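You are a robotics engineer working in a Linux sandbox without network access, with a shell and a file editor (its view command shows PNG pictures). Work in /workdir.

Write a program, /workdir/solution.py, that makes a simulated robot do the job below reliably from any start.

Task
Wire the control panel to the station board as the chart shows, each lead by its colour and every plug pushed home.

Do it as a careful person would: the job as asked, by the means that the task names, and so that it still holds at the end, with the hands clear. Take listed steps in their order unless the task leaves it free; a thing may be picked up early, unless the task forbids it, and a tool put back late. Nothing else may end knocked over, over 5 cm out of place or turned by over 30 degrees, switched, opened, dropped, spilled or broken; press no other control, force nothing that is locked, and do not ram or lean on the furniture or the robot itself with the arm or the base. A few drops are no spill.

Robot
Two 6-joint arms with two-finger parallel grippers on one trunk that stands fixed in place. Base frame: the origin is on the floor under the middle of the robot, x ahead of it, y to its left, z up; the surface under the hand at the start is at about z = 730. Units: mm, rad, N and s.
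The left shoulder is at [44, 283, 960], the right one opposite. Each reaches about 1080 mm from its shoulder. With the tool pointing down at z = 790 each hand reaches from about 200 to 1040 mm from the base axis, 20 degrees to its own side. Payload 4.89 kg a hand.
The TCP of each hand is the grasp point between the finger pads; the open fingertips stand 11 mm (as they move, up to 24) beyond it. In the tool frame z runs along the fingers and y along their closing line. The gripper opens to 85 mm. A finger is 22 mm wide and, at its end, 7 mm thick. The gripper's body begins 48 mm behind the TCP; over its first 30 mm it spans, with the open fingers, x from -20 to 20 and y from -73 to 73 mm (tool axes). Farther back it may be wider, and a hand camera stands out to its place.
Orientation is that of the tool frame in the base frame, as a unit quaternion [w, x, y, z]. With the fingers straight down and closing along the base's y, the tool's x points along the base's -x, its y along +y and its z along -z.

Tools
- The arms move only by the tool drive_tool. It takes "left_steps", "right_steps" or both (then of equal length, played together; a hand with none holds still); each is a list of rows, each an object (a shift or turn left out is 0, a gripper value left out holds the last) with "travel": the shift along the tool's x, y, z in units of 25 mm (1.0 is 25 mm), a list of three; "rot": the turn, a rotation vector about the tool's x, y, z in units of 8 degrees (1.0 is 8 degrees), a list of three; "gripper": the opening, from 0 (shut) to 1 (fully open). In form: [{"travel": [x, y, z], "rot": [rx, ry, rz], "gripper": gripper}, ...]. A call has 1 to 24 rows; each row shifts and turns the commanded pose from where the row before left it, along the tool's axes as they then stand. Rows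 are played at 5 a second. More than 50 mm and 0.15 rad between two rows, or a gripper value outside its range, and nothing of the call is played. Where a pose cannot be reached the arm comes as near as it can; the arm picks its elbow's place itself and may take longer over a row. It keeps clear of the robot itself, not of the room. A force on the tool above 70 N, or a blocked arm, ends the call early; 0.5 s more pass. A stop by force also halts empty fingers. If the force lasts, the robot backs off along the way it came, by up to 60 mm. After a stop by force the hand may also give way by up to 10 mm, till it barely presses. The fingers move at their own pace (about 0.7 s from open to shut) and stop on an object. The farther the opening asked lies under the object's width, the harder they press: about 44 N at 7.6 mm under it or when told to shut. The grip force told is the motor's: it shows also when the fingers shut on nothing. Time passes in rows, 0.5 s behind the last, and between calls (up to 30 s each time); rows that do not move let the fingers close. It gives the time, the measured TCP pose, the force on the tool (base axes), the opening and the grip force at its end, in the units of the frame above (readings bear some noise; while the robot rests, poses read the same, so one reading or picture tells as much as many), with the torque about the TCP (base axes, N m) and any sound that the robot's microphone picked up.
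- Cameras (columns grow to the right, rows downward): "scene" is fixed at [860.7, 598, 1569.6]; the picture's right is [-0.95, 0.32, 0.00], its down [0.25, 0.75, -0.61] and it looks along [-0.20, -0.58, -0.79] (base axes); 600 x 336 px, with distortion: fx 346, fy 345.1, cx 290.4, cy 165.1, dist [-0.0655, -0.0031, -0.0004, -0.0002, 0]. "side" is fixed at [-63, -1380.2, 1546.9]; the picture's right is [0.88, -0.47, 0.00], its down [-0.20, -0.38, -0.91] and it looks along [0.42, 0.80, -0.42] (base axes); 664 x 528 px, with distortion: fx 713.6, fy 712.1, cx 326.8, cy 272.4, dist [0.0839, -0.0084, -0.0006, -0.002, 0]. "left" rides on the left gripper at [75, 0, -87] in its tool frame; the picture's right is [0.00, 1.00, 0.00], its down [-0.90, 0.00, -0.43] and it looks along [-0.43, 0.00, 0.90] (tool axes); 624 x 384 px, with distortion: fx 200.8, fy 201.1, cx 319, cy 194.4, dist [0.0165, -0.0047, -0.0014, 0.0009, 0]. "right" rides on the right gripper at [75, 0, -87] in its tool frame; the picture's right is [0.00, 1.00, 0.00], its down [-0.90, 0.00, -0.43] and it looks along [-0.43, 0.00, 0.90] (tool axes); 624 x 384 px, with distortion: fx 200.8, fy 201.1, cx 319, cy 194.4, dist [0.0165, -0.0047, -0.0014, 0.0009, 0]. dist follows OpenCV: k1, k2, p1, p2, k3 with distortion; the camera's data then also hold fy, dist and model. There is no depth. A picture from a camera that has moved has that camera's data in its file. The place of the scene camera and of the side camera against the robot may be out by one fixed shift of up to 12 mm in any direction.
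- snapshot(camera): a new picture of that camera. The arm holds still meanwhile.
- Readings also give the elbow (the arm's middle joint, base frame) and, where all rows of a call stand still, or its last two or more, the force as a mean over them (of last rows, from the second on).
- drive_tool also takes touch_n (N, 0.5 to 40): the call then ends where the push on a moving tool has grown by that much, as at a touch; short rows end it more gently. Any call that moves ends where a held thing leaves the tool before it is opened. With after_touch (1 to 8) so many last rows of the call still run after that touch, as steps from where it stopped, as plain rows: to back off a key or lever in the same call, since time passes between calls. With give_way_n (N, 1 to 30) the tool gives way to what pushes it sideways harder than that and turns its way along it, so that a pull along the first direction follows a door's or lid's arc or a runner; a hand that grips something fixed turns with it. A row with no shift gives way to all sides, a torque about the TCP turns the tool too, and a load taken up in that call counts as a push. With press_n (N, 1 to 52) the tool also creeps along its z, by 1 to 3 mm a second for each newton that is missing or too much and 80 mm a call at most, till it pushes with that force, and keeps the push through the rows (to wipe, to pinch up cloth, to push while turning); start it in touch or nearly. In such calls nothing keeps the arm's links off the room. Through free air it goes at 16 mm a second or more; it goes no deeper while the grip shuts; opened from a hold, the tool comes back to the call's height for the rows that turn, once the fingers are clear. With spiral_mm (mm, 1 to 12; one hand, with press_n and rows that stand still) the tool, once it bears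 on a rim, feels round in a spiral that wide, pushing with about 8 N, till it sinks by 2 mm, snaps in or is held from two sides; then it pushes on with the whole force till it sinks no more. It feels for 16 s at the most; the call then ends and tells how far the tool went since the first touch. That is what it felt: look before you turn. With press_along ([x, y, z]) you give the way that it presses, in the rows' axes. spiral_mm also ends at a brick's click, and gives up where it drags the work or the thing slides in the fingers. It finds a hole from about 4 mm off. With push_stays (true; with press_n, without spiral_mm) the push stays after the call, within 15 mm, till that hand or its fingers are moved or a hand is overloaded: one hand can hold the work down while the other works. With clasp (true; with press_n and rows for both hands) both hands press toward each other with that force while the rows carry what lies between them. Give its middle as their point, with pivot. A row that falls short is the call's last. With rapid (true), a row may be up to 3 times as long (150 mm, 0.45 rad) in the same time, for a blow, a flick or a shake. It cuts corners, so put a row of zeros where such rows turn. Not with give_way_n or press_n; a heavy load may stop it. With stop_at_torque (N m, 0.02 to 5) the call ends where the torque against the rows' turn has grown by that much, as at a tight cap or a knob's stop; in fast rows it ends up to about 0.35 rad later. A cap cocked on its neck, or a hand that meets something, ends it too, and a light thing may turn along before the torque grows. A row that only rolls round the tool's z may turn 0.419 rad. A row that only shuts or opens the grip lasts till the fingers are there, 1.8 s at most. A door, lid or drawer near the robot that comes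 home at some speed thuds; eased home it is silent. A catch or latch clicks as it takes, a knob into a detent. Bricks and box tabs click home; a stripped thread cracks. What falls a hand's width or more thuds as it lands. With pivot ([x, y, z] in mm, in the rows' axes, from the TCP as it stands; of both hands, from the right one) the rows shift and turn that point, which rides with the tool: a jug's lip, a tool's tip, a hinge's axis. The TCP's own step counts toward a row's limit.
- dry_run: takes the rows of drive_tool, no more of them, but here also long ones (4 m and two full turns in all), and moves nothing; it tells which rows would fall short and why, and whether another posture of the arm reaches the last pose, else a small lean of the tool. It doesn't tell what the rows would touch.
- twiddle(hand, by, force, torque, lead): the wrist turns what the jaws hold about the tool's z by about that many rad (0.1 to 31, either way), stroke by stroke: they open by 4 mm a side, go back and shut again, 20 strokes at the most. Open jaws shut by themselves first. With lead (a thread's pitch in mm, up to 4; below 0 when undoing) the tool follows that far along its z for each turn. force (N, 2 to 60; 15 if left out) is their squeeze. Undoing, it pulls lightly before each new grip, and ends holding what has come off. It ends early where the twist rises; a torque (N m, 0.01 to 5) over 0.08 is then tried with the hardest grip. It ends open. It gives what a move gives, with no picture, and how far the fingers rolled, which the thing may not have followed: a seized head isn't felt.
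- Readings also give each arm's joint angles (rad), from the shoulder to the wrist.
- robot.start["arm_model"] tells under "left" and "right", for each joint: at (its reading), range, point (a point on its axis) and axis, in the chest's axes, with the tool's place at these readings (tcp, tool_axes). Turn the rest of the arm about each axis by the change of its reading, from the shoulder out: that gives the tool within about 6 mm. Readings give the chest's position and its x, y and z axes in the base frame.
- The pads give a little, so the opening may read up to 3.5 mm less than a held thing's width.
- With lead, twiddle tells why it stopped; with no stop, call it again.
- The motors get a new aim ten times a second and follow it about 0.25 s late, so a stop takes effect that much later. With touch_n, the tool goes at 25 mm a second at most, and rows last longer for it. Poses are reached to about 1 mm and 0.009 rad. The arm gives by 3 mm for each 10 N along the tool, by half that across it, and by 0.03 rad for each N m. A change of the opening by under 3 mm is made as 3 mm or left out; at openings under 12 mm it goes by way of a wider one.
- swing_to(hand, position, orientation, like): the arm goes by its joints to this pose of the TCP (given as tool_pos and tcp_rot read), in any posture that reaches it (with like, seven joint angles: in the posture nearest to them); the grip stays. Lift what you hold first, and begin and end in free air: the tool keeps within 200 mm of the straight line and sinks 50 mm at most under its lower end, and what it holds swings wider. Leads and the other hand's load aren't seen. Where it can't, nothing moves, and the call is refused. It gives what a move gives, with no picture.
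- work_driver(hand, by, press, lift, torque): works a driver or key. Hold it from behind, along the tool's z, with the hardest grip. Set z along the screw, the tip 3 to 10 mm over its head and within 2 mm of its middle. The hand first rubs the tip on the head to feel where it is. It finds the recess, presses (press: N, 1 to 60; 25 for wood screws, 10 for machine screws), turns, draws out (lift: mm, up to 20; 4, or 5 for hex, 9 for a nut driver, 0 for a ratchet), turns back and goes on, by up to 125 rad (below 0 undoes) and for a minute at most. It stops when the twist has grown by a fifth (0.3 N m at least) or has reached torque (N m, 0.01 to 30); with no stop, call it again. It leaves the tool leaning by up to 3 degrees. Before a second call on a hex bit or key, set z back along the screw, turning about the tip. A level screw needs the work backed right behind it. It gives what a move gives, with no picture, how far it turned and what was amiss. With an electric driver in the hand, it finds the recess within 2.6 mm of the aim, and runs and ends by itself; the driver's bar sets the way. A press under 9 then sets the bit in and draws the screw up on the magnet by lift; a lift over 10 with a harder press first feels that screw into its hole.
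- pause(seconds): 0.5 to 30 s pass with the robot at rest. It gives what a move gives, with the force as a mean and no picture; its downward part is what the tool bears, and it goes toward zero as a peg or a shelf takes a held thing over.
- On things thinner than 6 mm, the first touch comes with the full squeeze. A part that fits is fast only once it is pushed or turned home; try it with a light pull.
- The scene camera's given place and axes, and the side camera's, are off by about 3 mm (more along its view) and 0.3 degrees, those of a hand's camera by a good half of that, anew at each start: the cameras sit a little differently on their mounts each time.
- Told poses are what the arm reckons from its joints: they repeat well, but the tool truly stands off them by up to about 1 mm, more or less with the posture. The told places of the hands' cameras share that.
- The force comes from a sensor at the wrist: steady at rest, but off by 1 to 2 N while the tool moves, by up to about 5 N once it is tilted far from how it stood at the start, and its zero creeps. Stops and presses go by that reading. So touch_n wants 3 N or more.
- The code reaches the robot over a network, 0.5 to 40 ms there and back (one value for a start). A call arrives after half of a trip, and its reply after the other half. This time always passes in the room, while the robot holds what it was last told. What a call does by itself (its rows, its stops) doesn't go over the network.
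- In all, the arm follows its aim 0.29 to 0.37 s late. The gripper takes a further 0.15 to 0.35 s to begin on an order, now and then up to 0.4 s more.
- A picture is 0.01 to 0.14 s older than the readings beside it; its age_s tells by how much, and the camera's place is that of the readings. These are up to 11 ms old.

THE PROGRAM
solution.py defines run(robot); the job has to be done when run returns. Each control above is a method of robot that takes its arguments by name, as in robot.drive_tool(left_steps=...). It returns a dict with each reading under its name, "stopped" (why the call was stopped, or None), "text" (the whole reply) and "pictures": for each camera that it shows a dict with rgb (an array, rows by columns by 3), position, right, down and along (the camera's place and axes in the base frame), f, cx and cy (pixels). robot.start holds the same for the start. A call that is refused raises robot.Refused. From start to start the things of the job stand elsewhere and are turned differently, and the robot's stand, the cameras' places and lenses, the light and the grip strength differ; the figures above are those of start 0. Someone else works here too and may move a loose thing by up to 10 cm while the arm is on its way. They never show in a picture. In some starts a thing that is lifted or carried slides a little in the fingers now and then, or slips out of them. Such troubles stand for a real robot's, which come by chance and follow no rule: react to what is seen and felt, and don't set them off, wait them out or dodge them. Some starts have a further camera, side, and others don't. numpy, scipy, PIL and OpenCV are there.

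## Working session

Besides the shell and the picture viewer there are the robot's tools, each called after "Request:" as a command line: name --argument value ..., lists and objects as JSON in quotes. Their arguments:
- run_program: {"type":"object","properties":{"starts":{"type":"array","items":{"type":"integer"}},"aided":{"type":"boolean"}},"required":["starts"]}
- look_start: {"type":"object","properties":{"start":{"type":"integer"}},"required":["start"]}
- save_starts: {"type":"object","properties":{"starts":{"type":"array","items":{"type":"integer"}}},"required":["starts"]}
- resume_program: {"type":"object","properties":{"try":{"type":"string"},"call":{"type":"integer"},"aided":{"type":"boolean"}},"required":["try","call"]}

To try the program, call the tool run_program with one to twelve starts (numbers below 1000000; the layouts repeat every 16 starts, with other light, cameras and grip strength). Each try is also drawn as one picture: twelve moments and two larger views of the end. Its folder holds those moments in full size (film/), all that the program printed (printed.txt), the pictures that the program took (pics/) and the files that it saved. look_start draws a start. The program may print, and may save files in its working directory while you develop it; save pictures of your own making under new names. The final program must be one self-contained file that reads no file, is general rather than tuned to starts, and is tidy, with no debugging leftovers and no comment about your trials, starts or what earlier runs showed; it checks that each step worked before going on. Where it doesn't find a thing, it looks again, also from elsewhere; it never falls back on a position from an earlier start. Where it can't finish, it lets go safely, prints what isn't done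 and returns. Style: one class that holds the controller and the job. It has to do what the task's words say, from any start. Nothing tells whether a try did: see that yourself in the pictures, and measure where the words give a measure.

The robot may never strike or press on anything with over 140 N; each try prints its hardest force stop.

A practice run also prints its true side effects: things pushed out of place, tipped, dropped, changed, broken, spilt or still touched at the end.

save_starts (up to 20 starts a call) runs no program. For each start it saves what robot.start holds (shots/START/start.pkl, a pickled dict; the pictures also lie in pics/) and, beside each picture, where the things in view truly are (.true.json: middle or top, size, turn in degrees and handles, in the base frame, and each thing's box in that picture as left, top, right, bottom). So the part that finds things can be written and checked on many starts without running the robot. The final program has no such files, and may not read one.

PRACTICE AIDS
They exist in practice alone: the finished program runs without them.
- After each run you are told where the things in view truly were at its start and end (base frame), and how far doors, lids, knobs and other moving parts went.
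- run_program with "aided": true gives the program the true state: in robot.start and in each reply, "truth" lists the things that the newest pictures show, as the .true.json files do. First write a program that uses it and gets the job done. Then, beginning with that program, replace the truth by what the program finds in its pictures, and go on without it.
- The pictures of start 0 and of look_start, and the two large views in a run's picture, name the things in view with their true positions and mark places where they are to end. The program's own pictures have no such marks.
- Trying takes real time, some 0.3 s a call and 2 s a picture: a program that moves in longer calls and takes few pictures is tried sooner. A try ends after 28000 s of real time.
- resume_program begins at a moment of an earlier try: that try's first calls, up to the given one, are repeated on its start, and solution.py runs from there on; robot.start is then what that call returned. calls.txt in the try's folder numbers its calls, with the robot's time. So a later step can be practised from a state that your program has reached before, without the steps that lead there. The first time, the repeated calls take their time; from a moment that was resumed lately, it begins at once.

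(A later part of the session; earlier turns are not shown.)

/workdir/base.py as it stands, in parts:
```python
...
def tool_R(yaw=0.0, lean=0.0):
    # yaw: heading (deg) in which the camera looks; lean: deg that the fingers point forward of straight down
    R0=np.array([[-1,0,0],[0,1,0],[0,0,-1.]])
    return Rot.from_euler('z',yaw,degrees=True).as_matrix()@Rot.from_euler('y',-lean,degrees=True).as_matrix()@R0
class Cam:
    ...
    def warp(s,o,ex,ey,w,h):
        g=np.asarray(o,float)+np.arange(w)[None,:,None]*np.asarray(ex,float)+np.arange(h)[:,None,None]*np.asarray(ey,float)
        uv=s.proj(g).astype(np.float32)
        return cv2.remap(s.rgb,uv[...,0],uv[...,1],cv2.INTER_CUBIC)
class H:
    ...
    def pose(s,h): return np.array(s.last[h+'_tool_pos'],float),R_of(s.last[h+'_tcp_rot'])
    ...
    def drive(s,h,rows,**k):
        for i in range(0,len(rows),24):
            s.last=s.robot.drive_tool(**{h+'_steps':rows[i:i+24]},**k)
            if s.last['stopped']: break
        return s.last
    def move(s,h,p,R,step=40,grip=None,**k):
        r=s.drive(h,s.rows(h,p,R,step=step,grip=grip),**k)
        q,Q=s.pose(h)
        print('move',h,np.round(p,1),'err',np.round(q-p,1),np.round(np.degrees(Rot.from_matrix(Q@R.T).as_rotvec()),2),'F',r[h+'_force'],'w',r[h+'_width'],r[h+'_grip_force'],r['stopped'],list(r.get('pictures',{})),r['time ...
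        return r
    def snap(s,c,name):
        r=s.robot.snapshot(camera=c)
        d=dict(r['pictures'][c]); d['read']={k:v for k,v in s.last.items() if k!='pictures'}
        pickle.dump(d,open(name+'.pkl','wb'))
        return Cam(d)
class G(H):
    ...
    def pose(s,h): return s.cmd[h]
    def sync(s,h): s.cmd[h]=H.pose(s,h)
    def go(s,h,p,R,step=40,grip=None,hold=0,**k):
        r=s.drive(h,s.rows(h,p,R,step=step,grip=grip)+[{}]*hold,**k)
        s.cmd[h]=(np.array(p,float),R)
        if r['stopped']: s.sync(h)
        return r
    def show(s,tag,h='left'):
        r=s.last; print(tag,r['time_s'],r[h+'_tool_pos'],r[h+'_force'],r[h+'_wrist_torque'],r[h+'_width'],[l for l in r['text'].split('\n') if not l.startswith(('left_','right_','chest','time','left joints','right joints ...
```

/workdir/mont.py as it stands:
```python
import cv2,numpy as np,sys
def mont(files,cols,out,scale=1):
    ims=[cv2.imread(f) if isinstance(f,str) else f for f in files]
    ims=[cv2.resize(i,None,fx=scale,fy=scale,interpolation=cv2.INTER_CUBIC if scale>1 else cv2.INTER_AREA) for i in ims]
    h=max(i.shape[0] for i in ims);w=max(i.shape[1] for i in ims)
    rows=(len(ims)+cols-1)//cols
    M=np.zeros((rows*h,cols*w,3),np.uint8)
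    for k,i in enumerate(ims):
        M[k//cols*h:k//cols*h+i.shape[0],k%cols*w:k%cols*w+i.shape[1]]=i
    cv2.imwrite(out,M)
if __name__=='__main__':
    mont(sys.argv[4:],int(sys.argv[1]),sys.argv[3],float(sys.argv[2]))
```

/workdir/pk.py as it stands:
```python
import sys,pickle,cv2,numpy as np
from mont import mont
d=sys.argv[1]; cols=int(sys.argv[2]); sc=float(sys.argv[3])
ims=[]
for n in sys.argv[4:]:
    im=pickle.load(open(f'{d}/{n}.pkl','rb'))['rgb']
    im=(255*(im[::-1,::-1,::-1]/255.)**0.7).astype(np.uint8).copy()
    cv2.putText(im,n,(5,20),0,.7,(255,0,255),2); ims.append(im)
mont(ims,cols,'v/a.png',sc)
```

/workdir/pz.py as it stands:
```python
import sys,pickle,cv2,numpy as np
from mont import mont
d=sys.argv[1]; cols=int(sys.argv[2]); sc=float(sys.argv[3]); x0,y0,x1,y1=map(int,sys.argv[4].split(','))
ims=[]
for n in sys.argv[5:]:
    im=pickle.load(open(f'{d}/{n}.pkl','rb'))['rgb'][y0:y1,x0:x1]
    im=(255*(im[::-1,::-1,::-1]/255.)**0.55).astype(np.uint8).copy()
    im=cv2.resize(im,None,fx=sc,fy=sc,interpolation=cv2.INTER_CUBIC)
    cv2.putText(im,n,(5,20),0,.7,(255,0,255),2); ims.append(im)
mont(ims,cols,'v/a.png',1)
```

```bash
cd /workdir
python3 - <<'E'
from base import *
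from mont import mont
ims=[]
for s in range(16):
    st=pickle.load(open(f'shots/{s}/start.pkl','rb'))
    c=Cam(st['pictures']['left'])
    im=c.warp([1100,600,790],[0,-2,0],[-2,0,0],500,220)
    for k in range(0,500,50): im[::3,k]=(255,0,255)
    for k in range(0,220,50): im[k,::3]=(255,0,255)
    cv2.putText(im,str(s),(5,20),0,.7,(255,255,0),2)
    ims.append(im[...,::-1].copy())
mont(ims,4,'v/a.png')
E
```

```text
(no output)
```

View /workdir/v/a.png

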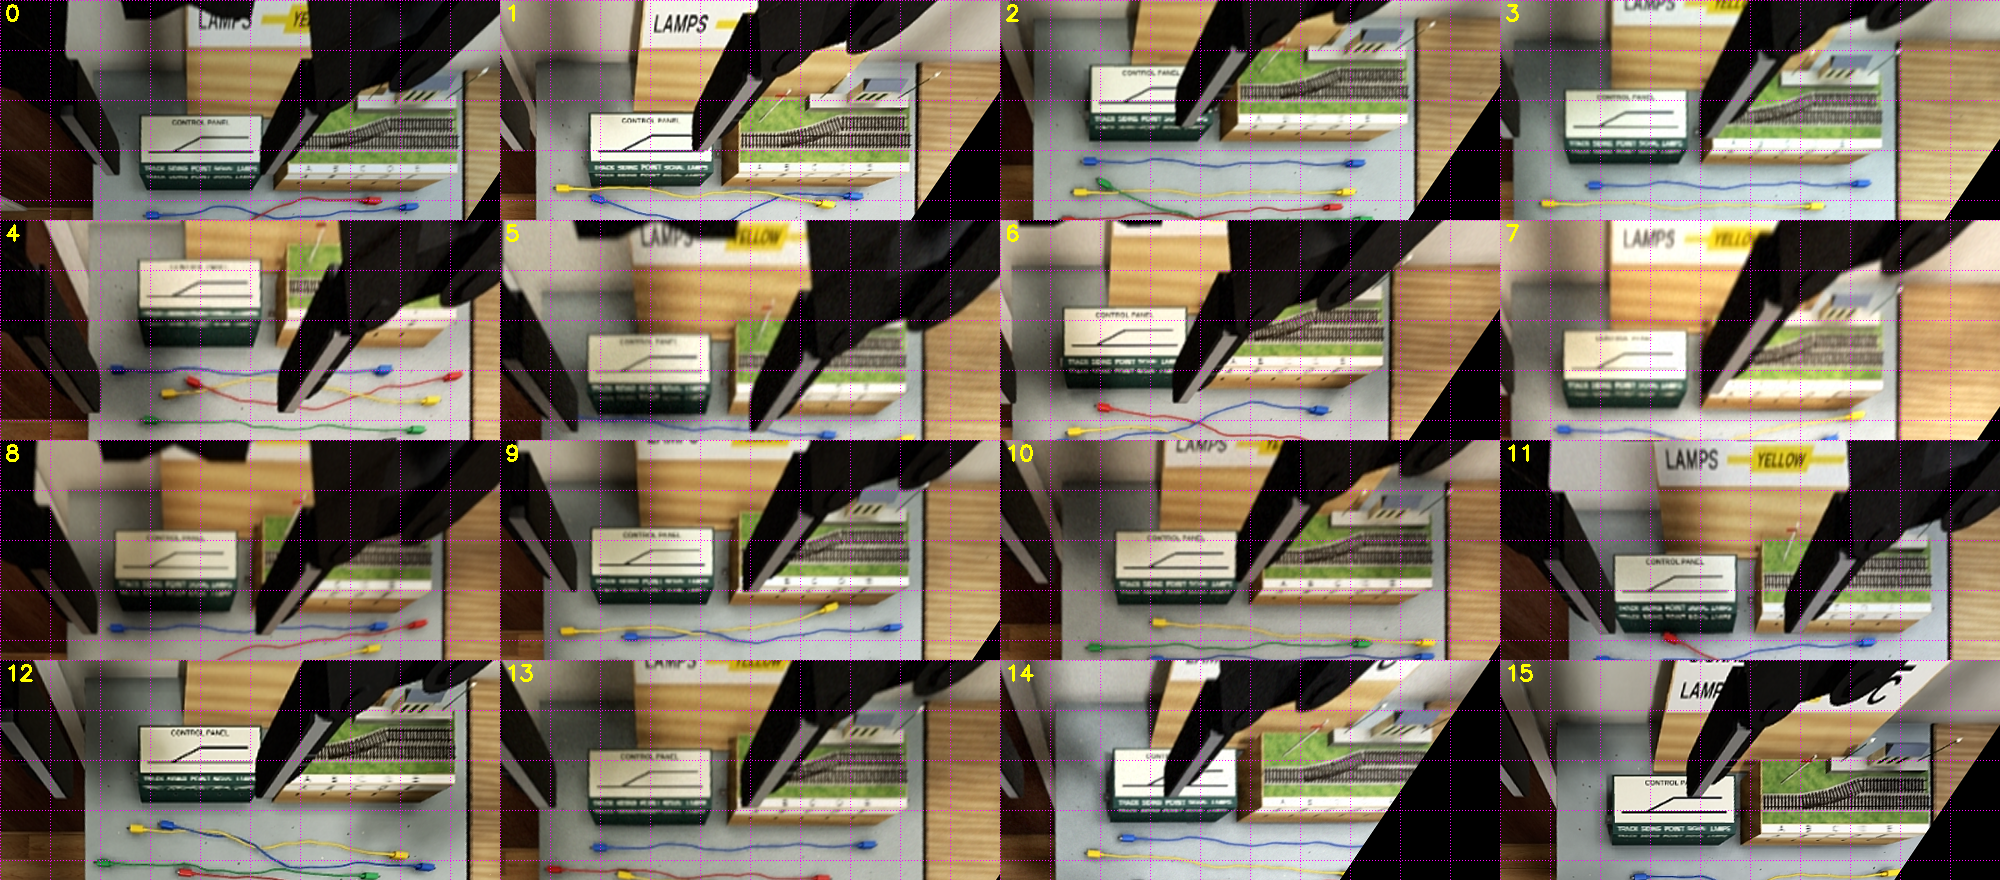

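```bash
cd /workdir; python3 - <<'E'
import pickle
L=[(756,324),(756,424),(856,424),(806,474),(906,324),(756,424),(806,474),(756,474),(806,374),(806,424),(806,374),(756,374),(856,324),(806,424),(806,374),(756,374)]
import json,glob
T=[]
for s in range(16):
    th={}
    for f in glob.glob(f'shots/{s}/pics/*.true.json'):
        for t in json.load(open(f))['things']:
            if t['name']=='black plug': th[tuple(t['centre'])]=1
    T.append((max(th,key=lambda c:c[1])[:2],L[s]))
open('lay.py','w').write('LAY='+repr(T)+'\n')
E
cat > t5.py <<'E'
def run(robot):
    h=G(robot)
    tr=robot.start['truth']; tr=tr['things'] if isinstance(tr,dict) else tr
    plugs=[t for t in tr if 'plug' in t['name']]
    b=max([t['centre'] for t in plugs if 'black' in t['name']],key=lambda c:c[1])
    fx,py=min(LAY,key=lambda l:np.hypot(l[0][0]-b[0],l[0][1]-b[1]))[1]
    pickle.dump((fx,py,tr),open('truth.pkl','wb'))
    h.go('right',[520,-430,1080],tool_R())
    h.go('left',[450,150,1100],tool_R(0,25),hold=1); h.snap('left','ov')
    h.go('left',[fx+20,py-265,1060],tool_R(0,60),hold=1); h.snap('left','chart'); h.show('chart')
    h.go('left',[fx-56,py-125,822],tool_R(0,55),hold=1); h.snap('left','pan_lo'); h.show('pan')
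    h.go('left',[fx-110,py-20,960],tool_R(0,0),hold=1); h.snap('left','half_l')
    for a,sgn in(('left',1),('right',-1)):
        if a=='right':
            h.go('right',[fx-56,py-450,822],tool_R(0,55),hold=1); h.snap('right','brd_lo'); h.show('brd','right')
            h.go('right',[fx-110,py-580,960],tool_R(0,0),hold=1); h.snap('right','half_r')
        mine=[t for t in plugs if (t['centre'][1]-(py-310))*sgn>0]
        pick=[t for t in mine if 'black' in t['name']]+[max(mine,key=lambda t:t['centre'][0])]
        for k,t in enumerate(pick):
            c=t['centre']
            h.go(a,[min(c[0],fx-30),c[1],815],tool_R(90*sgn,0),grip=.3,hold=1); h.snap(a,f'hov_{a}{k}')
        if a=='left': h.go('left',[520,480,1000],tool_R())
E
cat base.py lay.py t5.py > solution.py
```

```text
(no output)
```

Request:
run_program --starts '[16,17,18,19,20,21,22,23]' --aided true

```text
start 16: the program ran to its end; ended at 31 s after 22 calls; force stops 0; side effects: none; picture: runs/006_start16/film.png
truly, at the start (base frame, mm): red lead middle [698.0, 92.0, 733.0]; red plug middle [653.0, 388.0, 737.0], turned -57.0 degrees; red plug middle [728.0, -202.0, 737.0], turned -23.0 degrees; black lead middle [518.0, -40.0, 733.0]; black plug middle [500.0, 260.0, 737.0], turned -33.0 degrees; black plug middle [533.0, -341.0, 737.0], turned -124.0 degrees; blue lead middle [702.0, 12.0, 733.0]; blue plug middle [693.0, 310.0, 737.0], turned -78.0 degrees; blue plug middle [713.0, -287.0, 737.0], turned -67.0 degrees; green lead middle [629.0, -73.0, 733.0]; green plug middle [670.0, 224.0, 737.0], turned -50.0 degrees; green plug middle [602.0, -372.0, 737.0], turned -86.0 degrees; yellow lead middle [658.0, 16.0, 733.0]; yellow plug middle [622.0, 311.0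, 737.0], turned 36.0 degrees; yellow plug middle [651.0, -285.0, 737.0], turned -179.0 degrees
truly, at the end (base frame, mm): red lead middle [698.0, 92.0, 733.0]; red plug middle [653.0, 388.0, 737.0], turned -57.0 degrees; red plug middle [728.0, -202.0, 737.0], turned -23.0 degrees; black lead middle [518.0, -40.0, 733.0]; black plug middle [500.0, 260.0, 737.0], turned -33.0 degrees; black plug middle [533.0, -341.0, 737.0], turned -124.0 degrees; blue lead middle [702.0, 12.0, 733.0]; blue plug middle [693.0, 310.0, 737.0], turned -78.0 degrees; blue plug middle [713.0, -287.0, 737.0], turned -67.0 degrees; green lead middle [629.0, -73.0, 733.0]; green plug middle [670.0, 224.0, 737.0], turned -50.0 degrees; green plug middle [602.0, -372.0, 737.0], turned -86.0 degrees; yellow lead middle [658.0, 16.0, 733.0]; yellow plug middle [622.0, 311.0, 737.0], turned 36.0 degrees; yellow plug middle [651.0, -285.0, 737.0], turned -179.0 degrees
chart 6.2 [775.8, 58.7, 1059.9] [-1.2, -2.3, 0.9] [0.18, 0.01, 0.27] 85.3 []
pan 8.8 [699.7, 198.9, 822.1] [-1.1, -1.6, 0.6] [0.15, -0.07, 0.2] 85.3 []
brd 22.7 [700.1, -126.3, 822.2] [-1.9, 0.8, -1.1] [-0.09, -0.41, -0.17] 85.3 []

start 17: the program ran to its end; ended at 30 s after 22 calls; force stops 0; side effects: none; picture: runs/006_start17/film.png
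truly, at the start (base frame, mm): red lead middle [606.0, 94.0, 733.0]; red plug middle [600.0, 396.0, 737.0], turned -60.0 degrees; red plug middle [609.0, -207.0, 737.0], turned -55.0 degrees; black lead middle [566.0, 191.0, 733.0]; black plug middle [551.0, 492.0, 737.0], turned -33.0 degrees; black plug middle [579.0, -110.0, 737.0], turned -125.0 degrees; blue lead middle [703.0, 120.0, 733.0]; blue plug middle [724.0, 410.0, 737.0], turned -57.0 degrees; blue plug middle [731.0, -171.0, 737.0], turned -28.0 degrees; green lead middle [544.0, 18.0, 733.0]; green plug middle [546.0, 319.0, 737.0], turned -36.0 degrees; green plug middle [541.0, -283.0, 737.0], turned -128.0 degrees; yellow lead middle [741.0, 189.0, 733.0]; yellow plug middle [748.0, 489.0, 737.0], turned -69.0 degrees; yellow plug middle [712.0, -109.0, 737.0], turned -105.0 degrees
truly, at the end (base frame, mm): red lead middle [606.0, 94.0, 733.0]; red plug middle [600.0, 396.0, 737.0], turned -60.0 degrees; red plug middle [609.0, -207.0, 737.0], turned -55.0 degrees; black lead middle [566.0, 191.0, 733.0]; black plug middle [551.0, 492.0, 737.0], turned -33.0 degrees; black plug middle [579.0, -110.0, 737.0], turned -125.0 degrees; blue lead middle [703.0, 120.0, 733.0]; blue plug middle [724.0, 410.0, 737.0], turned -57.0 degrees; blue plug middle [731.0, -171.0, 737.0], turned -28.0 degrees; green lead middle [544.0, 18.0, 733.0]; green plug middle [546.0, 319.0, 737.0], turned -36.0 degrees; green plug middle [541.0, -283.0, 737.0], turned -128.0 degrees; yellow lead middle [741.0, 189.0, 733.0]; yellow plug middle [748.0, 489.0, 737.0], turned -69.0 degrees; yellow plug middle [712.0, -109.0, 737.0], turned -105.0 degrees
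chart 6.6 [776.0, 159.0, 1059.9] [1.4, 1.0, -1.8] [-0.07, -0.12, -0.14] 85.2 []
pan 9.0 [700.7, 298.9, 822.5] [1.7, 0.5, -1.8] [-0.04, -0.06, -0.08] 85.2 []
brd 22.9 [699.3, -25.6, 821.9] [-0.3, -1.8, 2.9] [0.11, 0.35, 0.2] 85.2 []

start 18: the program ran to its end; ended at 32 s after 22 calls; force stops 0; side effects: none; picture: runs/006_start18/film.png
truly, at the start (base frame, mm): red lead middle [689.0, 172.0, 733.0]; red plug middle [672.0, 473.0, 737.0], turned -166.0 degrees; red plug middle [703.0, -128.0, 737.0], turned -17.0 degrees; black lead middle [622.0, 46.0, 733.0]; black plug middle [617.0, 347.0, 737.0], turned -35.0 degrees; black plug middle [625.0, -255.0, 737.0], turned -127.0 degrees; blue lead middle [805.0, 122.0, 733.0]; blue plug middle [806.0, 424.0, 737.0], turned -132.0 degrees; blue plug middle [802.0, -179.0, 737.0], turned -92.0 degrees; green lead middle [687.0, 103.0, 734.0]; green plug middle [757.0, 391.0, 737.0], turned 78.0 degrees; green plug middle [674.0, -197.0, 737.0], turned 97.0 degrees; yellow lead middle [738.0, 144.0, 733.0]; yellow plug middle [736.0, 445.0, 737.0], turned 84.0 degrees; yellow plug middle [737.0, -158.0, 737.0], turned 93.0 degrees
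truly, at the end (base frame, mm): red lead middle [689.0, 172.0, 733.0]; red plug middle [672.0, 473.0, 737.0], turned -166.0 degrees; red plug middle [703.0, -128.0, 737.0], turned -17.0 degrees; black lead middle [622.0, 46.0, 733.0]; black plug middle [617.0, 347.0, 737.0], turned -35.0 degrees; black plug middle [625.0, -255.0, 737.0], turned -127.0 degrees; blue lead middle [805.0, 122.0, 733.0]; blue plug middle [806.0, 424.0, 737.0], turned -132.0 degrees; blue plug middle [802.0, -179.0, 737.0], turned -92.0 degrees; green lead middle [687.0, 103.0, 734.0]; green plug middle [757.0, 391.0, 737.0], turned 78.0 degrees; green plug middle [674.0, -197.0, 737.0], turned 97.0 degrees; yellow lead middle [738.0, 144.0, 733.0]; yellow plug middle [736.0, 445.0, 737.0], turned 84.0 degrees; yellow plug middle [737.0, -158.0, 737.0], turned 93.0 degrees
chart 7.4 [876.2, 158.6, 1059.0] [-2.0, 1.8, -0.3] [-0.11, -0.17, -0.23] 85.1 []
pan 9.9 [800.3, 298.9, 821.5] [-1.8, 1.8, 0.3] [-0.14, -0.12, -0.19] 85.1 []
brd 24.3 [799.7, -25.1, 822.0] [0.7, -0.5, 0.8] [-0.01, 0.21, 0.08] 85.1 []

start 19: the program ran to its end; ended at 33 s after 22 calls; force stops 0; side effects: none; picture: runs/006_start19/film.png
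truly, at the start (base frame, mm): red lead middle [645.0, 223.0, 733.0]; red plug middle [631.0, 524.0, 737.0], turned -58.0 degrees; red plug middle [656.0, -78.0, 737.0], turned -53.0 degrees; black lead middle [558.0, 116.0, 733.0]; black plug middle [564.0, 417.0, 737.0], turned -37.0 degrees; black plug middle [551.0, -185.0, 737.0], turned -129.0 degrees; blue lead middle [758.0, 115.0, 733.0]; blue plug middle [755.0, 416.0, 737.0], turned -131.0 degrees; blue plug middle [759.0, -186.0, 737.0], turned -91.0 degrees; green lead middle [587.0, 181.0, 733.0]; green plug middle [585.0, 482.0, 737.0], turned -36.0 degrees; green plug middle [586.0, -120.0, 737.0], turned -127.0 degrees; yellow lead middle [712.0, 219.0, 733.0]; yellow plug middle [714.0, 520.0, 737.0], turned -38.0 degrees; yellow plug middle [707.0, -82.0, 737.0], turned -113.0 degrees
truly, at the end (base frame, mm): red lead middle [645.0, 223.0, 733.0]; red plug middle [631.0, 524.0, 737.0], turned -58.0 degrees; red plug middle [656.0, -78.0, 737.0], turned -53.0 degrees; black lead middle [558.0, 116.0, 733.0]; black plug middle [564.0, 417.0, 737.0], turned -37.0 degrees; black plug middle [551.0, -185.0, 737.0], turned -129.0 degrees; blue lead middle [758.0, 115.0, 733.0]; blue plug middle [755.0, 416.0, 737.0], turned -131.0 degrees; blue plug middle [759.0, -186.0, 737.0], turned -91.0 degrees; green lead middle [587.0, 181.0, 733.0]; green plug middle [585.0, 482.0, 737.0], turned -36.0 degrees; green plug middle [586.0, -120.0, 737.0], turned -127.0 degrees; yellow lead middle [712.0, 219.0, 733.0]; yellow plug middle [714.0, 520.0, 737.0], turned -38.0 degrees; yellow plug middle [707.0, -82.0, 737.0], turned -113.0 degrees
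chart 8.1 [825.6, 209.4, 1059.8] [0.7, -1.2, -0.5] [0.06, 0.0, 0.14] 85.1 []
pan 10.6 [749.9, 349.8, 821.7] [1.1, -1.3, -0.2] [0.08, 0.08, 0.15] 85.1 []
brd 25.2 [749.4, 24.3, 822.0] [0.7, -1.0, 1.4] [0.05, 0.23, 0.15] 85.1 []

start 20: the program ran to its end; ended at 32 s after 22 calls; force stops 0; side effects: none; picture: runs/006_start20/film.png
truly, at the start (base frame, mm): red lead middle [794.0, -79.0, 733.0]; red plug middle [822.0, 213.0, 737.0], turned -5.0 degrees; red plug middle [834.0, -375.0, 737.0], turned -38.0 degrees; black lead middle [667.0, 72.0, 733.0]; black plug middle [647.0, 373.0, 737.0], turned -32.0 degrees; black plug middle [686.0, -228.0, 737.0], turned -124.0 degrees; blue lead middle [850.0, 83.0, 733.0]; blue plug middle [849.0, 385.0, 737.0], turned -119.0 degrees; blue plug middle [849.0, -218.0, 737.0], turned -112.0 degrees; green lead middle [725.0, 9.0, 733.0]; green plug middle [735.0, 310.0, 737.0], turned -70.0 degrees; green plug middle [713.0, -292.0, 737.0], turned -157.0 degrees; yellow lead middle [808.0, -27.0, 733.0]; yellow plug middle [794.0, 269.0, 737.0], turned -28.0 degrees; yellow plug middle [779.0, -325.0, 737.0], turned -177.0 degrees
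truly, at the end (base frame, mm): red lead middle [794.0, -79.0, 733.0]; red plug middle [822.0, 213.0, 737.0], turned -5.0 degrees; red plug middle [834.0, -375.0, 737.0], turned -38.0 degrees; black lead middle [667.0, 72.0, 733.0]; black plug middle [647.0, 373.0, 737.0], turned -32.0 degrees; black plug middle [686.0, -228.0, 737.0], turned -124.0 degrees; blue lead middle [850.0, 83.0, 733.0]; blue plug middle [849.0, 385.0, 737.0], turned -119.0 degrees; blue plug middle [849.0, -218.0, 737.0], turned -112.0 degrees; green lead middle [725.0, 9.0, 733.0]; green plug middle [735.0, 310.0, 737.0], turned -70.0 degrees; green plug middle [713.0, -292.0, 737.0], turned -157.0 degrees; yellow lead middle [808.0, -27.0, 733.0]; yellow plug middle [794.0, 269.0, 737.0], turned -28.0 degrees; yellow plug middle [779.0, -325.0, 737.0], turned -177.0 degrees
chart 7.0 [925.8, 58.9, 1059.6] [-1.2, -0.5, 0.3] [0.04, -0.08, 0.01] 85.1 []
pan 9.5 [850.6, 198.6, 821.9] [-0.7, -0.8, 0.8] [0.08, 0.01, 0.05] 85.1 []
brd 23.9 [849.8, -125.3, 822.3] [0.8, -0.2, -2.6] [-0.03, -0.18, 0.04] 85.1 []

start 21: the program ran to its end; ended at 31 s after 22 calls; force stops 0; side effects: none; picture: runs/006_start21/film.png
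truly, at the start (base frame, mm): red lead middle [619.0, 164.0, 733.0]; red plug middle [630.0, 465.0, 737.0], turned -63.0 degrees; red plug middle [606.0, -137.0, 737.0], turned -58.0 degrees; black lead middle [505.0, 113.0, 733.0]; black plug middle [504.0, 414.0, 737.0], turned -36.0 degrees; black plug middle [503.0, -188.0, 737.0], turned -127.0 degrees; blue lead middle [729.0, 199.0, 733.0]; blue plug middle [750.0, 499.0, 737.0], turned -136.0 degrees; blue plug middle [705.0, -102.0, 737.0], turned -96.0 degrees; green lead middle [558.0, 49.0, 733.0]; green plug middle [578.0, 349.0, 737.0], turned -40.0 degrees; green plug middle [536.0, -252.0, 737.0], turned -131.0 degrees; yellow lead middle [672.0, 24.0, 733.0]; yellow plug middle [646.0, 324.0, 737.0], turned -32.0 degrees; yellow plug middle [696.0, -276.0, 737.0], turned -108.0 degrees
truly, at the end (base frame, mm): red lead middle [619.0, 164.0, 733.0]; red plug middle [630.0, 465.0, 737.0], turned -63.0 degrees; red plug middle [606.0, -137.0, 737.0], turned -58.0 degrees; black lead middle [505.0, 113.0, 733.0]; black plug middle [504.0, 414.0, 737.0], turned -36.0 degrees; black plug middle [503.0, -188.0, 737.0], turned -127.0 degrees; blue lead middle [729.0, 199.0, 733.0]; blue plug middle [750.0, 499.0, 737.0], turned -136.0 degrees; blue plug middle [705.0, -102.0, 737.0], turned -96.0 degrees; green lead middle [558.0, 49.0, 733.0]; green plug middle [578.0, 349.0, 737.0], turned -40.0 degrees; green plug middle [536.0, -252.0, 737.0], turned -131.0 degrees; yellow lead middle [672.0, 24.0, 733.0]; yellow plug middle [646.0, 324.0, 737.0], turned -32.0 degrees; yellow plug middle [696.0, -276.0, 737.0], turned -108.0 degrees
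chart 7.1 [775.7, 159.4, 1059.5] [1.2, -0.5, 0.1] [0.04, 0.1, 0.07] 85.3 []
pan 9.6 [699.4, 299.1, 822.3] [1.3, -0.7, 0.4] [0.06, 0.15, 0.09] 85.3 []
brd 23.8 [699.8, -25.4, 821.4] [0.6, -0.5, 0.0] [0.04, -0.02, 0.11] 85.3 []

start 22: the program ran to its end; ended at 32 s after 22 calls; force stops 0; side effects: none; picture: runs/006_start22/film.png
truly, at the start (base frame, mm): red lead middle [710.0, 94.0, 733.0]; red plug middle [759.0, 391.0, 737.0], turned -73.0 degrees; red plug middle [662.0, -202.0, 737.0], turned -69.0 degrees; black lead middle [621.0, 264.0, 733.0]; black plug middle [661.0, 563.0, 737.0], turned -119.0 degrees; black plug middle [569.0, -32.0, 737.0], turned -105.0 degrees; blue lead middle [726.0, 189.0, 734.0]; blue plug middle [678.0, 484.0, 737.0], turned -158.0 degrees; blue plug middle [751.0, -103.0, 737.0], turned -35.0 degrees; green lead middle [576.0, 138.0, 733.0]; green plug middle [547.0, 438.0, 737.0], turned 14.0 degrees; green plug middle [602.0, -162.0, 737.0], turned -105.0 degrees; yellow lead middle [689.0, 160.0, 733.0]; yellow plug middle [703.0, 458.0, 737.0], turned -49.0 degrees; yellow plug middle [662.0, -139.0, 737.0], turned -118.0 degrees
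truly, at the end (base frame, mm): red lead middle [710.0, 94.0, 733.0]; red plug middle [759.0, 391.0, 737.0], turned -73.0 degrees; red plug middle [662.0, -202.0, 737.0], turned -69.0 degrees; black lead middle [621.0, 264.0, 733.0]; black plug middle [661.0, 563.0, 737.0], turned -119.0 degrees; black plug middle [569.0, -32.0, 737.0], turned -105.0 degrees; blue lead middle [726.0, 189.0, 734.0]; blue plug middle [678.0, 484.0, 737.0], turned -158.0 degrees; blue plug middle [751.0, -103.0, 737.0], turned -35.0 degrees; green lead middle [576.0, 138.0, 733.0]; green plug middle [547.0, 438.0, 737.0], turned 14.0 degrees; green plug middle [602.0, -162.0, 737.0], turned -105.0 degrees; yellow lead middle [689.0, 160.0, 733.0]; yellow plug middle [703.0, 458.0, 737.0], turned -49.0 degrees; yellow plug middle [662.0, -139.0, 737.0], turned -118.0 degrees
chart 7.9 [825.1, 209.2, 1059.8] [-3.4, -3.5, -1.8] [0.27, -0.54, 0.54] 85.0 []
pan 10.4 [749.8, 349.1, 822.0] [-2.8, -2.9, -2.0] [0.26, -0.55, 0.45] 85.0 []
brd 24.8 [750.3, 24.2, 822.5] [-0.2, 0.9, -0.5] [-0.07, -0.04, -0.08] 85.0 []

start 23: the program ran to its end; ended at 32 s after 22 calls; force stops 0; side effects: none; picture: runs/006_start23/film.png
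truly, at the start (base frame, mm): red lead middle [610.0, 223.0, 733.0]; red plug middle [596.0, 524.0, 737.0], turned -58.0 degrees; red plug middle [622.0, -78.0, 737.0], turned -53.0 degrees; black lead middle [498.0, 161.0, 733.0]; black plug middle [500.0, 462.0, 737.0], turned -36.0 degrees; black plug middle [493.0, -140.0, 737.0], turned -128.0 degrees; blue lead middle [685.0, 184.0, 734.0]; blue plug middle [706.0, 484.0, 737.0], turned 143.0 degrees; blue plug middle [683.0, -113.0, 737.0], turned -160.0 degrees; green lead middle [555.0, 135.0, 733.0]; green plug middle [554.0, 436.0, 737.0], turned -36.0 degrees; green plug middle [554.0, -166.0, 737.0], turned -127.0 degrees; yellow lead middle [695.0, 125.0, 733.0]; yellow plug middle [660.0, 422.0, 737.0], turned -132.0 degrees; yellow plug middle [736.0, -172.0, 737.0], turned -146.0 degrees
truly, at the end (base frame, mm): red lead middle [610.0, 223.0, 733.0]; red plug middle [596.0, 524.0, 737.0], turned -58.0 degrees; red plug middle [622.0, -78.0, 737.0], turned -53.0 degrees; black lead middle [498.0, 161.0, 733.0]; black plug middle [500.0, 462.0, 737.0], turned -36.0 degrees; black plug middle [493.0, -140.0, 737.0], turned -128.0 degrees; blue lead middle [685.0, 184.0, 734.0]; blue plug middle [706.0, 484.0, 737.0], turned 143.0 degrees; blue plug middle [683.0, -113.0, 737.0], turned -160.0 degrees; green lead middle [555.0, 135.0, 733.0]; green plug middle [554.0, 436.0, 737.0], turned -36.0 degrees; green plug middle [554.0, -166.0, 737.0], turned -127.0 degrees; yellow lead middle [695.0, 125.0, 733.0]; yellow plug middle [660.0, 422.0, 737.0], turned -132.0 degrees; yellow plug middle [736.0, -172.0, 737.0], turned -146.0 degrees
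chart 8.0 [775.9, 210.0, 1059.9] [0.3, -2.0, 2.8] [0.19, 0.43, 0.18] 85.2 []
pan 10.5 [700.0, 349.6, 822.1] [0.8, -1.7, 2.1] [0.19, 0.36, 0.16] 85.2 []
brd 24.8 [700.4, 24.0, 822.6] [2.8, -1.2, 0.0] [0.11, 0.1, 0.21] 85.2 []
```

Request:
run_program --starts '[24,25,27,29]' --aided true

```text
start 24: the program ran to its end; ended at 32 s after 22 calls; force stops 0; side effects: none; picture: runs/007_start24/film.png
truly, at the start (base frame, mm): red lead middle [725.0, -10.0, 733.0]; red plug middle [659.0, 281.0, 737.0], turned -17.0 degrees; red plug middle [775.0, -307.0, 737.0], turned -86.0 degrees; black lead middle [587.0, 142.0, 733.0]; black plug middle [590.0, 444.0, 737.0], turned -12.0 degrees; black plug middle [576.0, -159.0, 737.0], turned 86.0 degrees; blue lead middle [768.0, 85.0, 733.0]; blue plug middle [763.0, 386.0, 737.0], turned -122.0 degrees; blue plug middle [769.0, -217.0, 737.0], turned -105.0 degrees; green lead middle [603.0, 2.0, 733.0]; green plug middle [625.0, 302.0, 737.0], turned -30.0 degrees; green plug middle [577.0, -298.0, 737.0], turned -163.0 degrees; yellow lead middle [681.0, 93.0, 733.0]; yellow plug middle [680.0, 388.0, 737.0], turned -11.0 degrees; yellow plug middle [718.0, -201.0, 737.0], turned -142.0 degrees
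truly, at the end (base frame, mm): red lead middle [725.0, -10.0, 733.0]; red plug middle [659.0, 281.0, 737.0], turned -17.0 degrees; red plug middle [775.0, -307.0, 737.0], turned -86.0 degrees; black lead middle [587.0, 142.0, 733.0]; black plug middle [590.0, 444.0, 737.0], turned -12.0 degrees; black plug middle [576.0, -159.0, 737.0], turned 86.0 degrees; blue lead middle [768.0, 85.0, 733.0]; blue plug middle [763.0, 386.0, 737.0], turned -122.0 degrees; blue plug middle [769.0, -217.0, 737.0], turned -105.0 degrees; green lead middle [603.0, 2.0, 733.0]; green plug middle [625.0, 302.0, 737.0], turned -30.0 degrees; green plug middle [577.0, -298.0, 737.0], turned -163.0 degrees; yellow lead middle [681.0, 93.0, 733.0]; yellow plug middle [680.0, 388.0, 737.0], turned -11.0 degrees; yellow plug middle [718.0, -201.0, 737.0], turned -142.0 degrees
chart 7.3 [826.0, 109.5, 1059.8] [-0.8, 0.9, 1.7] [-0.12, 0.09, -0.19] 85.1 []
pan 9.8 [749.9, 249.4, 822.1] [-0.3, 0.4, 1.8] [-0.06, 0.15, -0.1] 85.1 []
brd 23.9 [749.2, -76.1, 821.8] [-0.5, -1.0, -0.8] [0.12, -0.19, -0.01] 85.1 []

start 25: the program ran to its end; ended at 32 s after 22 calls; force stops 0; side effects: none; picture: runs/007_start25/film.png
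truly, at the start (base frame, mm): red lead middle [664.0, 89.0, 733.0]; red plug middle [664.0, 390.0, 737.0], turned -61.0 degrees; red plug middle [662.0, -212.0, 737.0], turned -56.0 degrees; black lead middle [554.0, 23.0, 733.0]; black plug middle [550.0, 325.0, 737.0], turned -35.0 degrees; black plug middle [556.0, -278.0, 737.0], turned -127.0 degrees; blue lead middle [735.0, 51.0, 734.0]; blue plug middle [728.0, 350.0, 737.0], turned -160.0 degrees; blue plug middle [750.0, -248.0, 737.0], turned -149.0 degrees; green lead middle [622.0, 178.0, 733.0]; green plug middle [651.0, 478.0, 737.0], turned -42.0 degrees; green plug middle [591.0, -121.0, 737.0], turned -133.0 degrees; yellow lead middle [752.0, 193.0, 733.0]; yellow plug middle [741.0, 493.0, 737.0], turned -177.0 degrees; yellow plug middle [794.0, -103.0, 737.0], turned -155.0 degrees
truly, at the end (base frame, mm): red lead middle [664.0, 89.0, 733.0]; red plug middle [664.0, 390.0, 737.0], turned -61.0 degrees; red plug middle [662.0, -212.0, 737.0], turned -56.0 degrees; black lead middle [554.0, 23.0, 733.0]; black plug middle [550.0, 325.0, 737.0], turned -35.0 degrees; black plug middle [556.0, -278.0, 737.0], turned -127.0 degrees; blue lead middle [735.0, 51.0, 734.0]; blue plug middle [728.0, 350.0, 737.0], turned -160.0 degrees; blue plug middle [750.0, -248.0, 737.0], turned -149.0 degrees; green lead middle [622.0, 178.0, 733.0]; green plug middle [651.0, 478.0, 737.0], turned -42.0 degrees; green plug middle [591.0, -121.0, 737.0], turned -133.0 degrees; yellow lead middle [752.0, 193.0, 733.0]; yellow plug middle [741.0, 493.0, 737.0], turned -177.0 degrees; yellow plug middle [794.0, -103.0, 737.0], turned -155.0 degrees
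chart 6.8 [826.1, 159.4, 1059.6] [0.4, -0.6, -1.2] [0.07, -0.08, 0.11] 85.1 []
pan 9.2 [750.2, 299.5, 821.5] [0.6, -0.2, -0.8] [0.08, 0.01, 0.07] 85.1 []
brd 23.7 [750.6, -26.5, 822.5] [-0.3, -5.5, -0.2] [0.39, -0.09, 0.64] 85.1 []

start 27: the program ran to its end; ended at 31 s after 22 calls; force stops 0; side effects: none; picture: runs/007_start27/film.png
truly, at the start (base frame, mm): red lead middle [643.0, -14.0, 737.0]; red plug middle [739.0, 268.0, 737.0], turned 159.0 degrees; red plug middle [609.0, -311.0, 737.0], turned -5.0 degrees; black lead middle [562.0, 142.0, 733.0]; black plug middle [609.0, 440.0, 737.0], turned -45.0 degrees; black plug middle [512.0, -155.0, 737.0], turned -136.0 degrees; blue lead middle [706.0, 119.0, 733.0]; blue plug middle [690.0, 420.0, 737.0], turned 152.0 degrees; blue plug middle [729.0, -180.0, 737.0], turned 159.0 degrees; green lead middle [655.0, 166.0, 733.0]; green plug middle [643.0, 466.0, 737.0], turned -42.0 degrees; green plug middle [668.0, -134.0, 737.0], turned -112.0 degrees; yellow lead middle [629.0, 59.0, 733.0]; yellow plug middle [675.0, 356.0, 737.0], turned -106.0 degrees; yellow plug middle [599.0, -241.0, 737.0], turned -5.0 degrees
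truly, at the end (base frame, mm): red lead middle [643.0, -14.0, 737.0]; red plug middle [739.0, 268.0, 737.0], turned 159.0 degrees; red plug middle [609.0, -311.0, 737.0], turned -5.0 degrees; black lead middle [562.0, 142.0, 733.0]; black plug middle [609.0, 440.0, 737.0], turned -45.0 degrees; black plug middle [512.0, -155.0, 737.0], turned -136.0 degrees; blue lead middle [706.0, 119.0, 733.0]; blue plug middle [690.0, 420.0, 737.0], turned 152.0 degrees; blue plug middle [729.0, -180.0, 737.0], turned 159.0 degrees; green lead middle [655.0, 166.0, 733.0]; green plug middle [643.0, 466.0, 737.0], turned -42.0 degrees; green plug middle [668.0, -134.0, 737.0], turned -112.0 degrees; yellow lead middle [629.0, 59.0, 733.0]; yellow plug middle [675.0, 356.0, 737.0], turned -106.0 degrees; yellow plug middle [599.0, -241.0, 737.0], turned -5.0 degrees
chart 6.4 [776.1, 109.2, 1060.6] [1.7, 1.4, -1.7] [-0.12, -0.08, -0.3] 85.1 []
pan 8.9 [700.1, 248.6, 822.5] [2.0, 1.6, -0.6] [-0.14, 0.11, -0.29] 85.1 []
brd 23.0 [699.3, -75.6, 821.8] [2.0, 1.4, 4.2] [-0.13, 0.59, -0.15] 85.1 []

start 29: the program ran to its end; ended at 31 s after 22 calls; force stops 0; side effects: none; picture: runs/007_start29/film.png
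truly, at the start (base frame, mm): red lead middle [694.0, 214.0, 733.0]; red plug middle [704.0, 516.0, 737.0], turned -52.0 degrees; red plug middle [682.0, -87.0, 737.0], turned -64.0 degrees; black lead middle [594.0, 179.0, 733.0]; black plug middle [621.0, 479.0, 737.0], turned -41.0 degrees; black plug middle [566.0, -121.0, 737.0], turned 157.0 degrees; blue lead middle [757.0, 113.0, 733.0]; blue plug middle [753.0, 414.0, 737.0], turned -131.0 degrees; blue plug middle [758.0, -189.0, 737.0], turned -91.0 degrees; green lead middle [629.0, 30.0, 733.0]; green plug middle [590.0, 328.0, 737.0], turned -82.0 degrees; green plug middle [658.0, -267.0, 737.0], turned -73.0 degrees; yellow lead middle [656.0, 58.0, 733.0]; yellow plug middle [689.0, 357.0, 737.0], turned -20.0 degrees; yellow plug middle [598.0, -237.0, 737.0], turned 165.0 degrees
truly, at the end (base frame, mm): red lead middle [694.0, 214.0, 733.0]; red plug middle [704.0, 516.0, 737.0], turned -52.0 degrees; red plug middle [682.0, -87.0, 737.0], turned -64.0 degrees; black lead middle [594.0, 179.0, 733.0]; black plug middle [621.0, 479.0, 737.0], turned -41.0 degrees; black plug middle [566.0, -121.0, 737.0], turned 157.0 degrees; blue lead middle [757.0, 113.0, 733.0]; blue plug middle [753.0, 414.0, 737.0], turned -131.0 degrees; blue plug middle [758.0, -189.0, 737.0], turned -91.0 degrees; green lead middle [629.0, 30.0, 733.0]; green plug middle [590.0, 328.0, 737.0], turned -82.0 degrees; green plug middle [658.0, -267.0, 737.0], turned -73.0 degrees; yellow lead middle [656.0, 58.0, 733.0]; yellow plug middle [689.0, 357.0, 737.0], turned -20.0 degrees; yellow plug middle [598.0, -237.0, 737.0], turned 165.0 degrees
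chart 6.8 [826.0, 158.9, 1059.7] [2.8, 2.9, 3.3] [-0.25, 0.61, -0.36] 85.0 []
pan 9.3 [749.8, 299.4, 821.8] [2.6, 2.3, 3.2] [-0.2, 0.6, -0.26] 85.0 []
brd 23.3 [749.0, -24.6, 821.3] [-1.5, -0.2, 0.5] [0.0, -0.05, 0.06] 85.0 []
```

```bash
cd /workdir; python3 pk.py runs/006_start23 3 1 ov chart pan_lo brd_lo half_l half_r hov_left0 hov_right0 hov_right1
```

```text
(no output)
```

View /workdir/v/a.png

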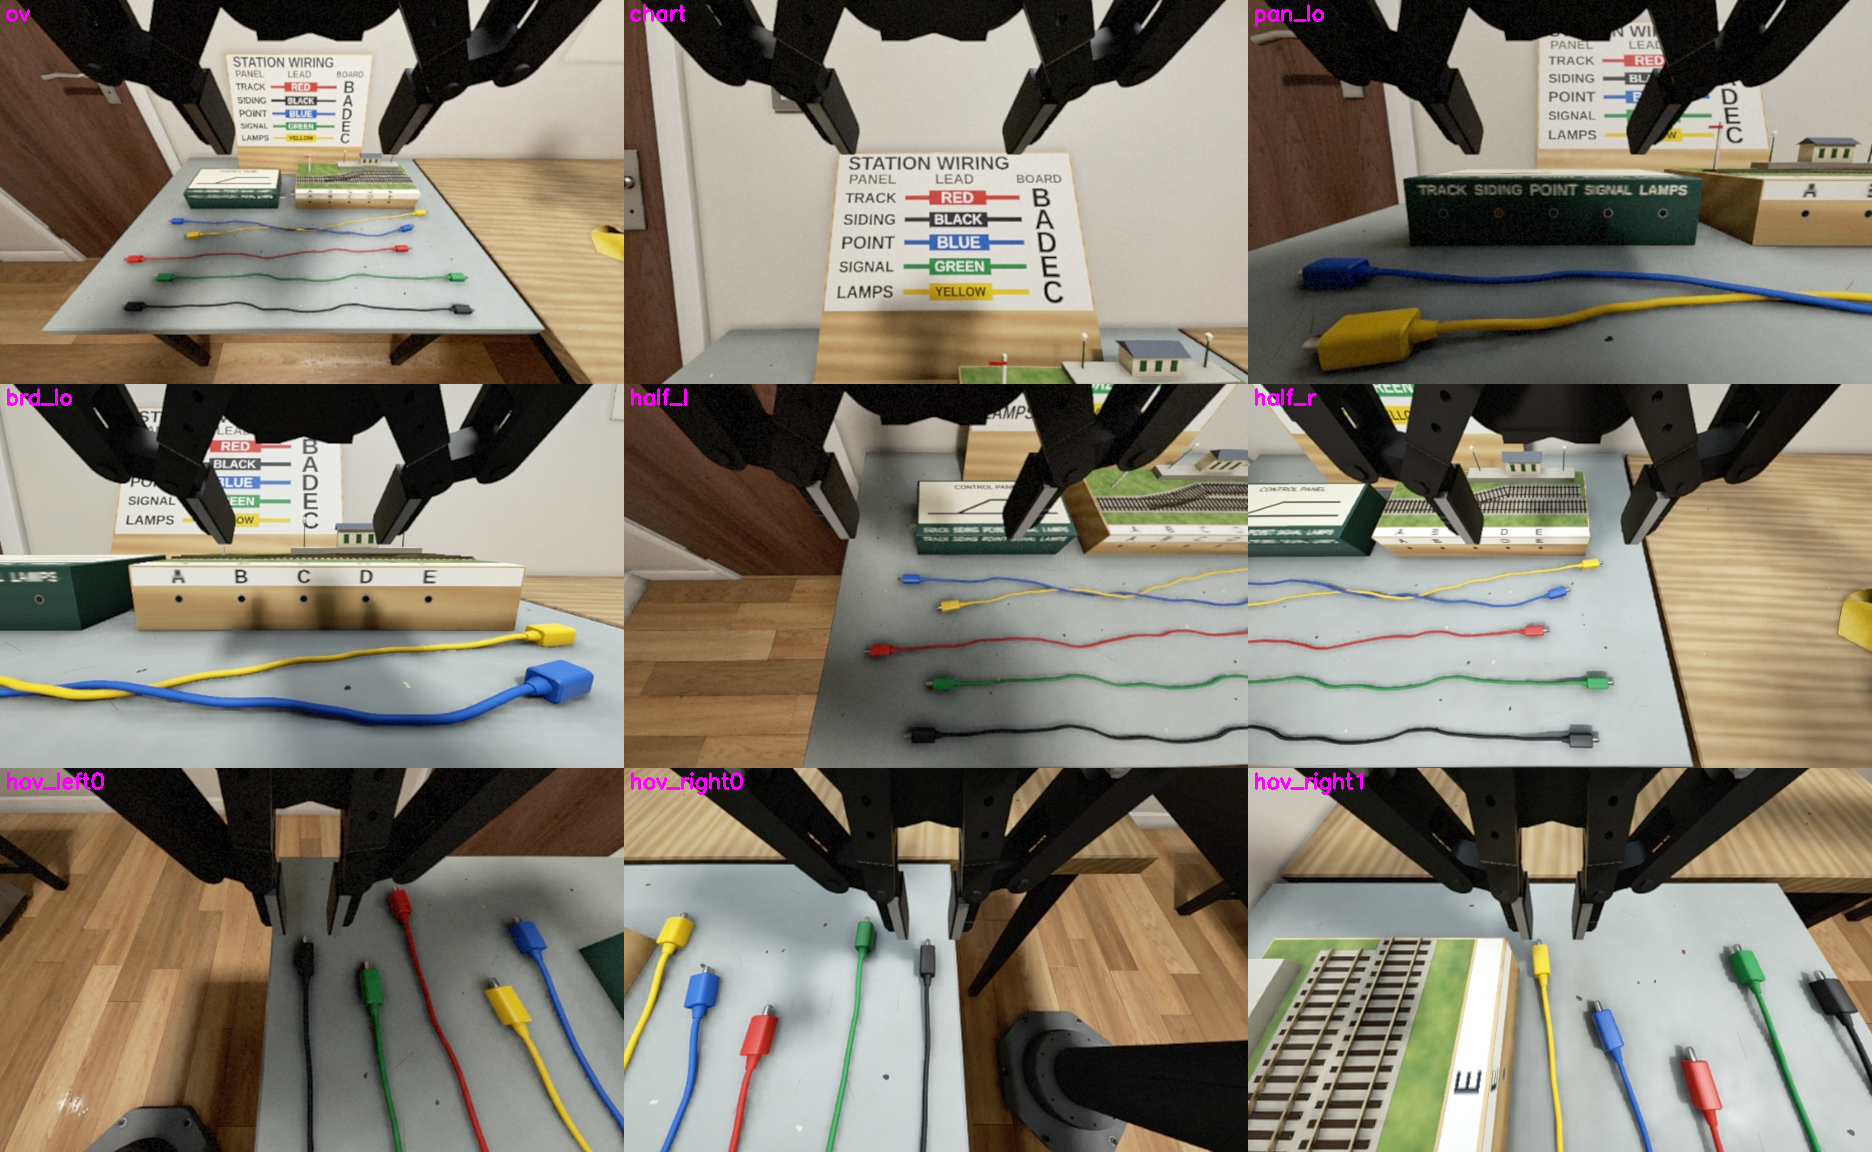

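```bash
cd /workdir; cat > t6.py <<'E'
def run(robot):
    h=G(robot)
    for w,yaw,roll in [(22,90,0),(14,90,0),(22,90,10),(22,90,20),(22,90,30),(22,45,0),(22,0,0)]:
        R=Rot.from_euler('y',-roll,degrees=True).as_matrix()@tool_R(yaw,0)
        low=(w/2+7)*np.sin(np.radians(roll))
        tip=np.array([695,130,737+low]); p=tip-R[:,2]*24.2
        h.go('left',p+[0,0,40],R,grip=w/85); h.go('left',p,R)
        h.go('left',p+[60,0,0],R,step=3,touch_n=4)
        p,R2=H.pose(h,'left'); print(w,yaw,roll,'tip',np.round(p+R[:,2]*24.2,1),h.last['left_width'],h.last['left_force'])
        h.go('left',p+[-20,0,30],R)
    h.go('left',[693,306,790],tool_R(89,0),grip=0.3)
    h.go('left',[693,306,759],tool_R(89,0))
    h.drive('left',[{'gripper':0}])
    h.go('left',[693,306,800],tool_R(89,0))
    h.go('left',[700,200,800],tool_R(0,0))
    for lean,yaw in [(5,0),(10,0),(15,0),(20,0),(-8,0),(0,8),(0,15)]:
        R=tool_R(yaw,lean); p=np.array([752,200,761])-R@[-26,0,22]
        h.go('left',p,R)
        h.drive('left',[{}]*2,press_n=25,spiral_mm=6,press_along=list(R.T@[1,0,0])); h.show(('spiral',lean,yaw))
        h.sync('left'); p,_=h.pose('left')
        h.go('left',p+[-16,0,0],h.pose('left')[1],step=4); h.show('out')
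        h.sync('left')
    R=tool_R(); h.go('left',[726,200,783],R)
    h.drive('left',[{}]*2,press_n=25,spiral_mm=6,press_along=[-1,0,0]); h.show('spiral')
    h.sync('left'); h.drive('left',[{'gripper':.3}]); p,_=h.pose('left'); h.go('left',p+[-5,0,50],R); h.go('left',[620,300,950],R,grip=1); h.snap('left','a')
    R=tool_R(-88,0)
    h.go('right',[700,-290,820],R,grip=.3); h.snap('right','b')
E
cat base.py t6.py > solution.py
```

```text
(no output)
```

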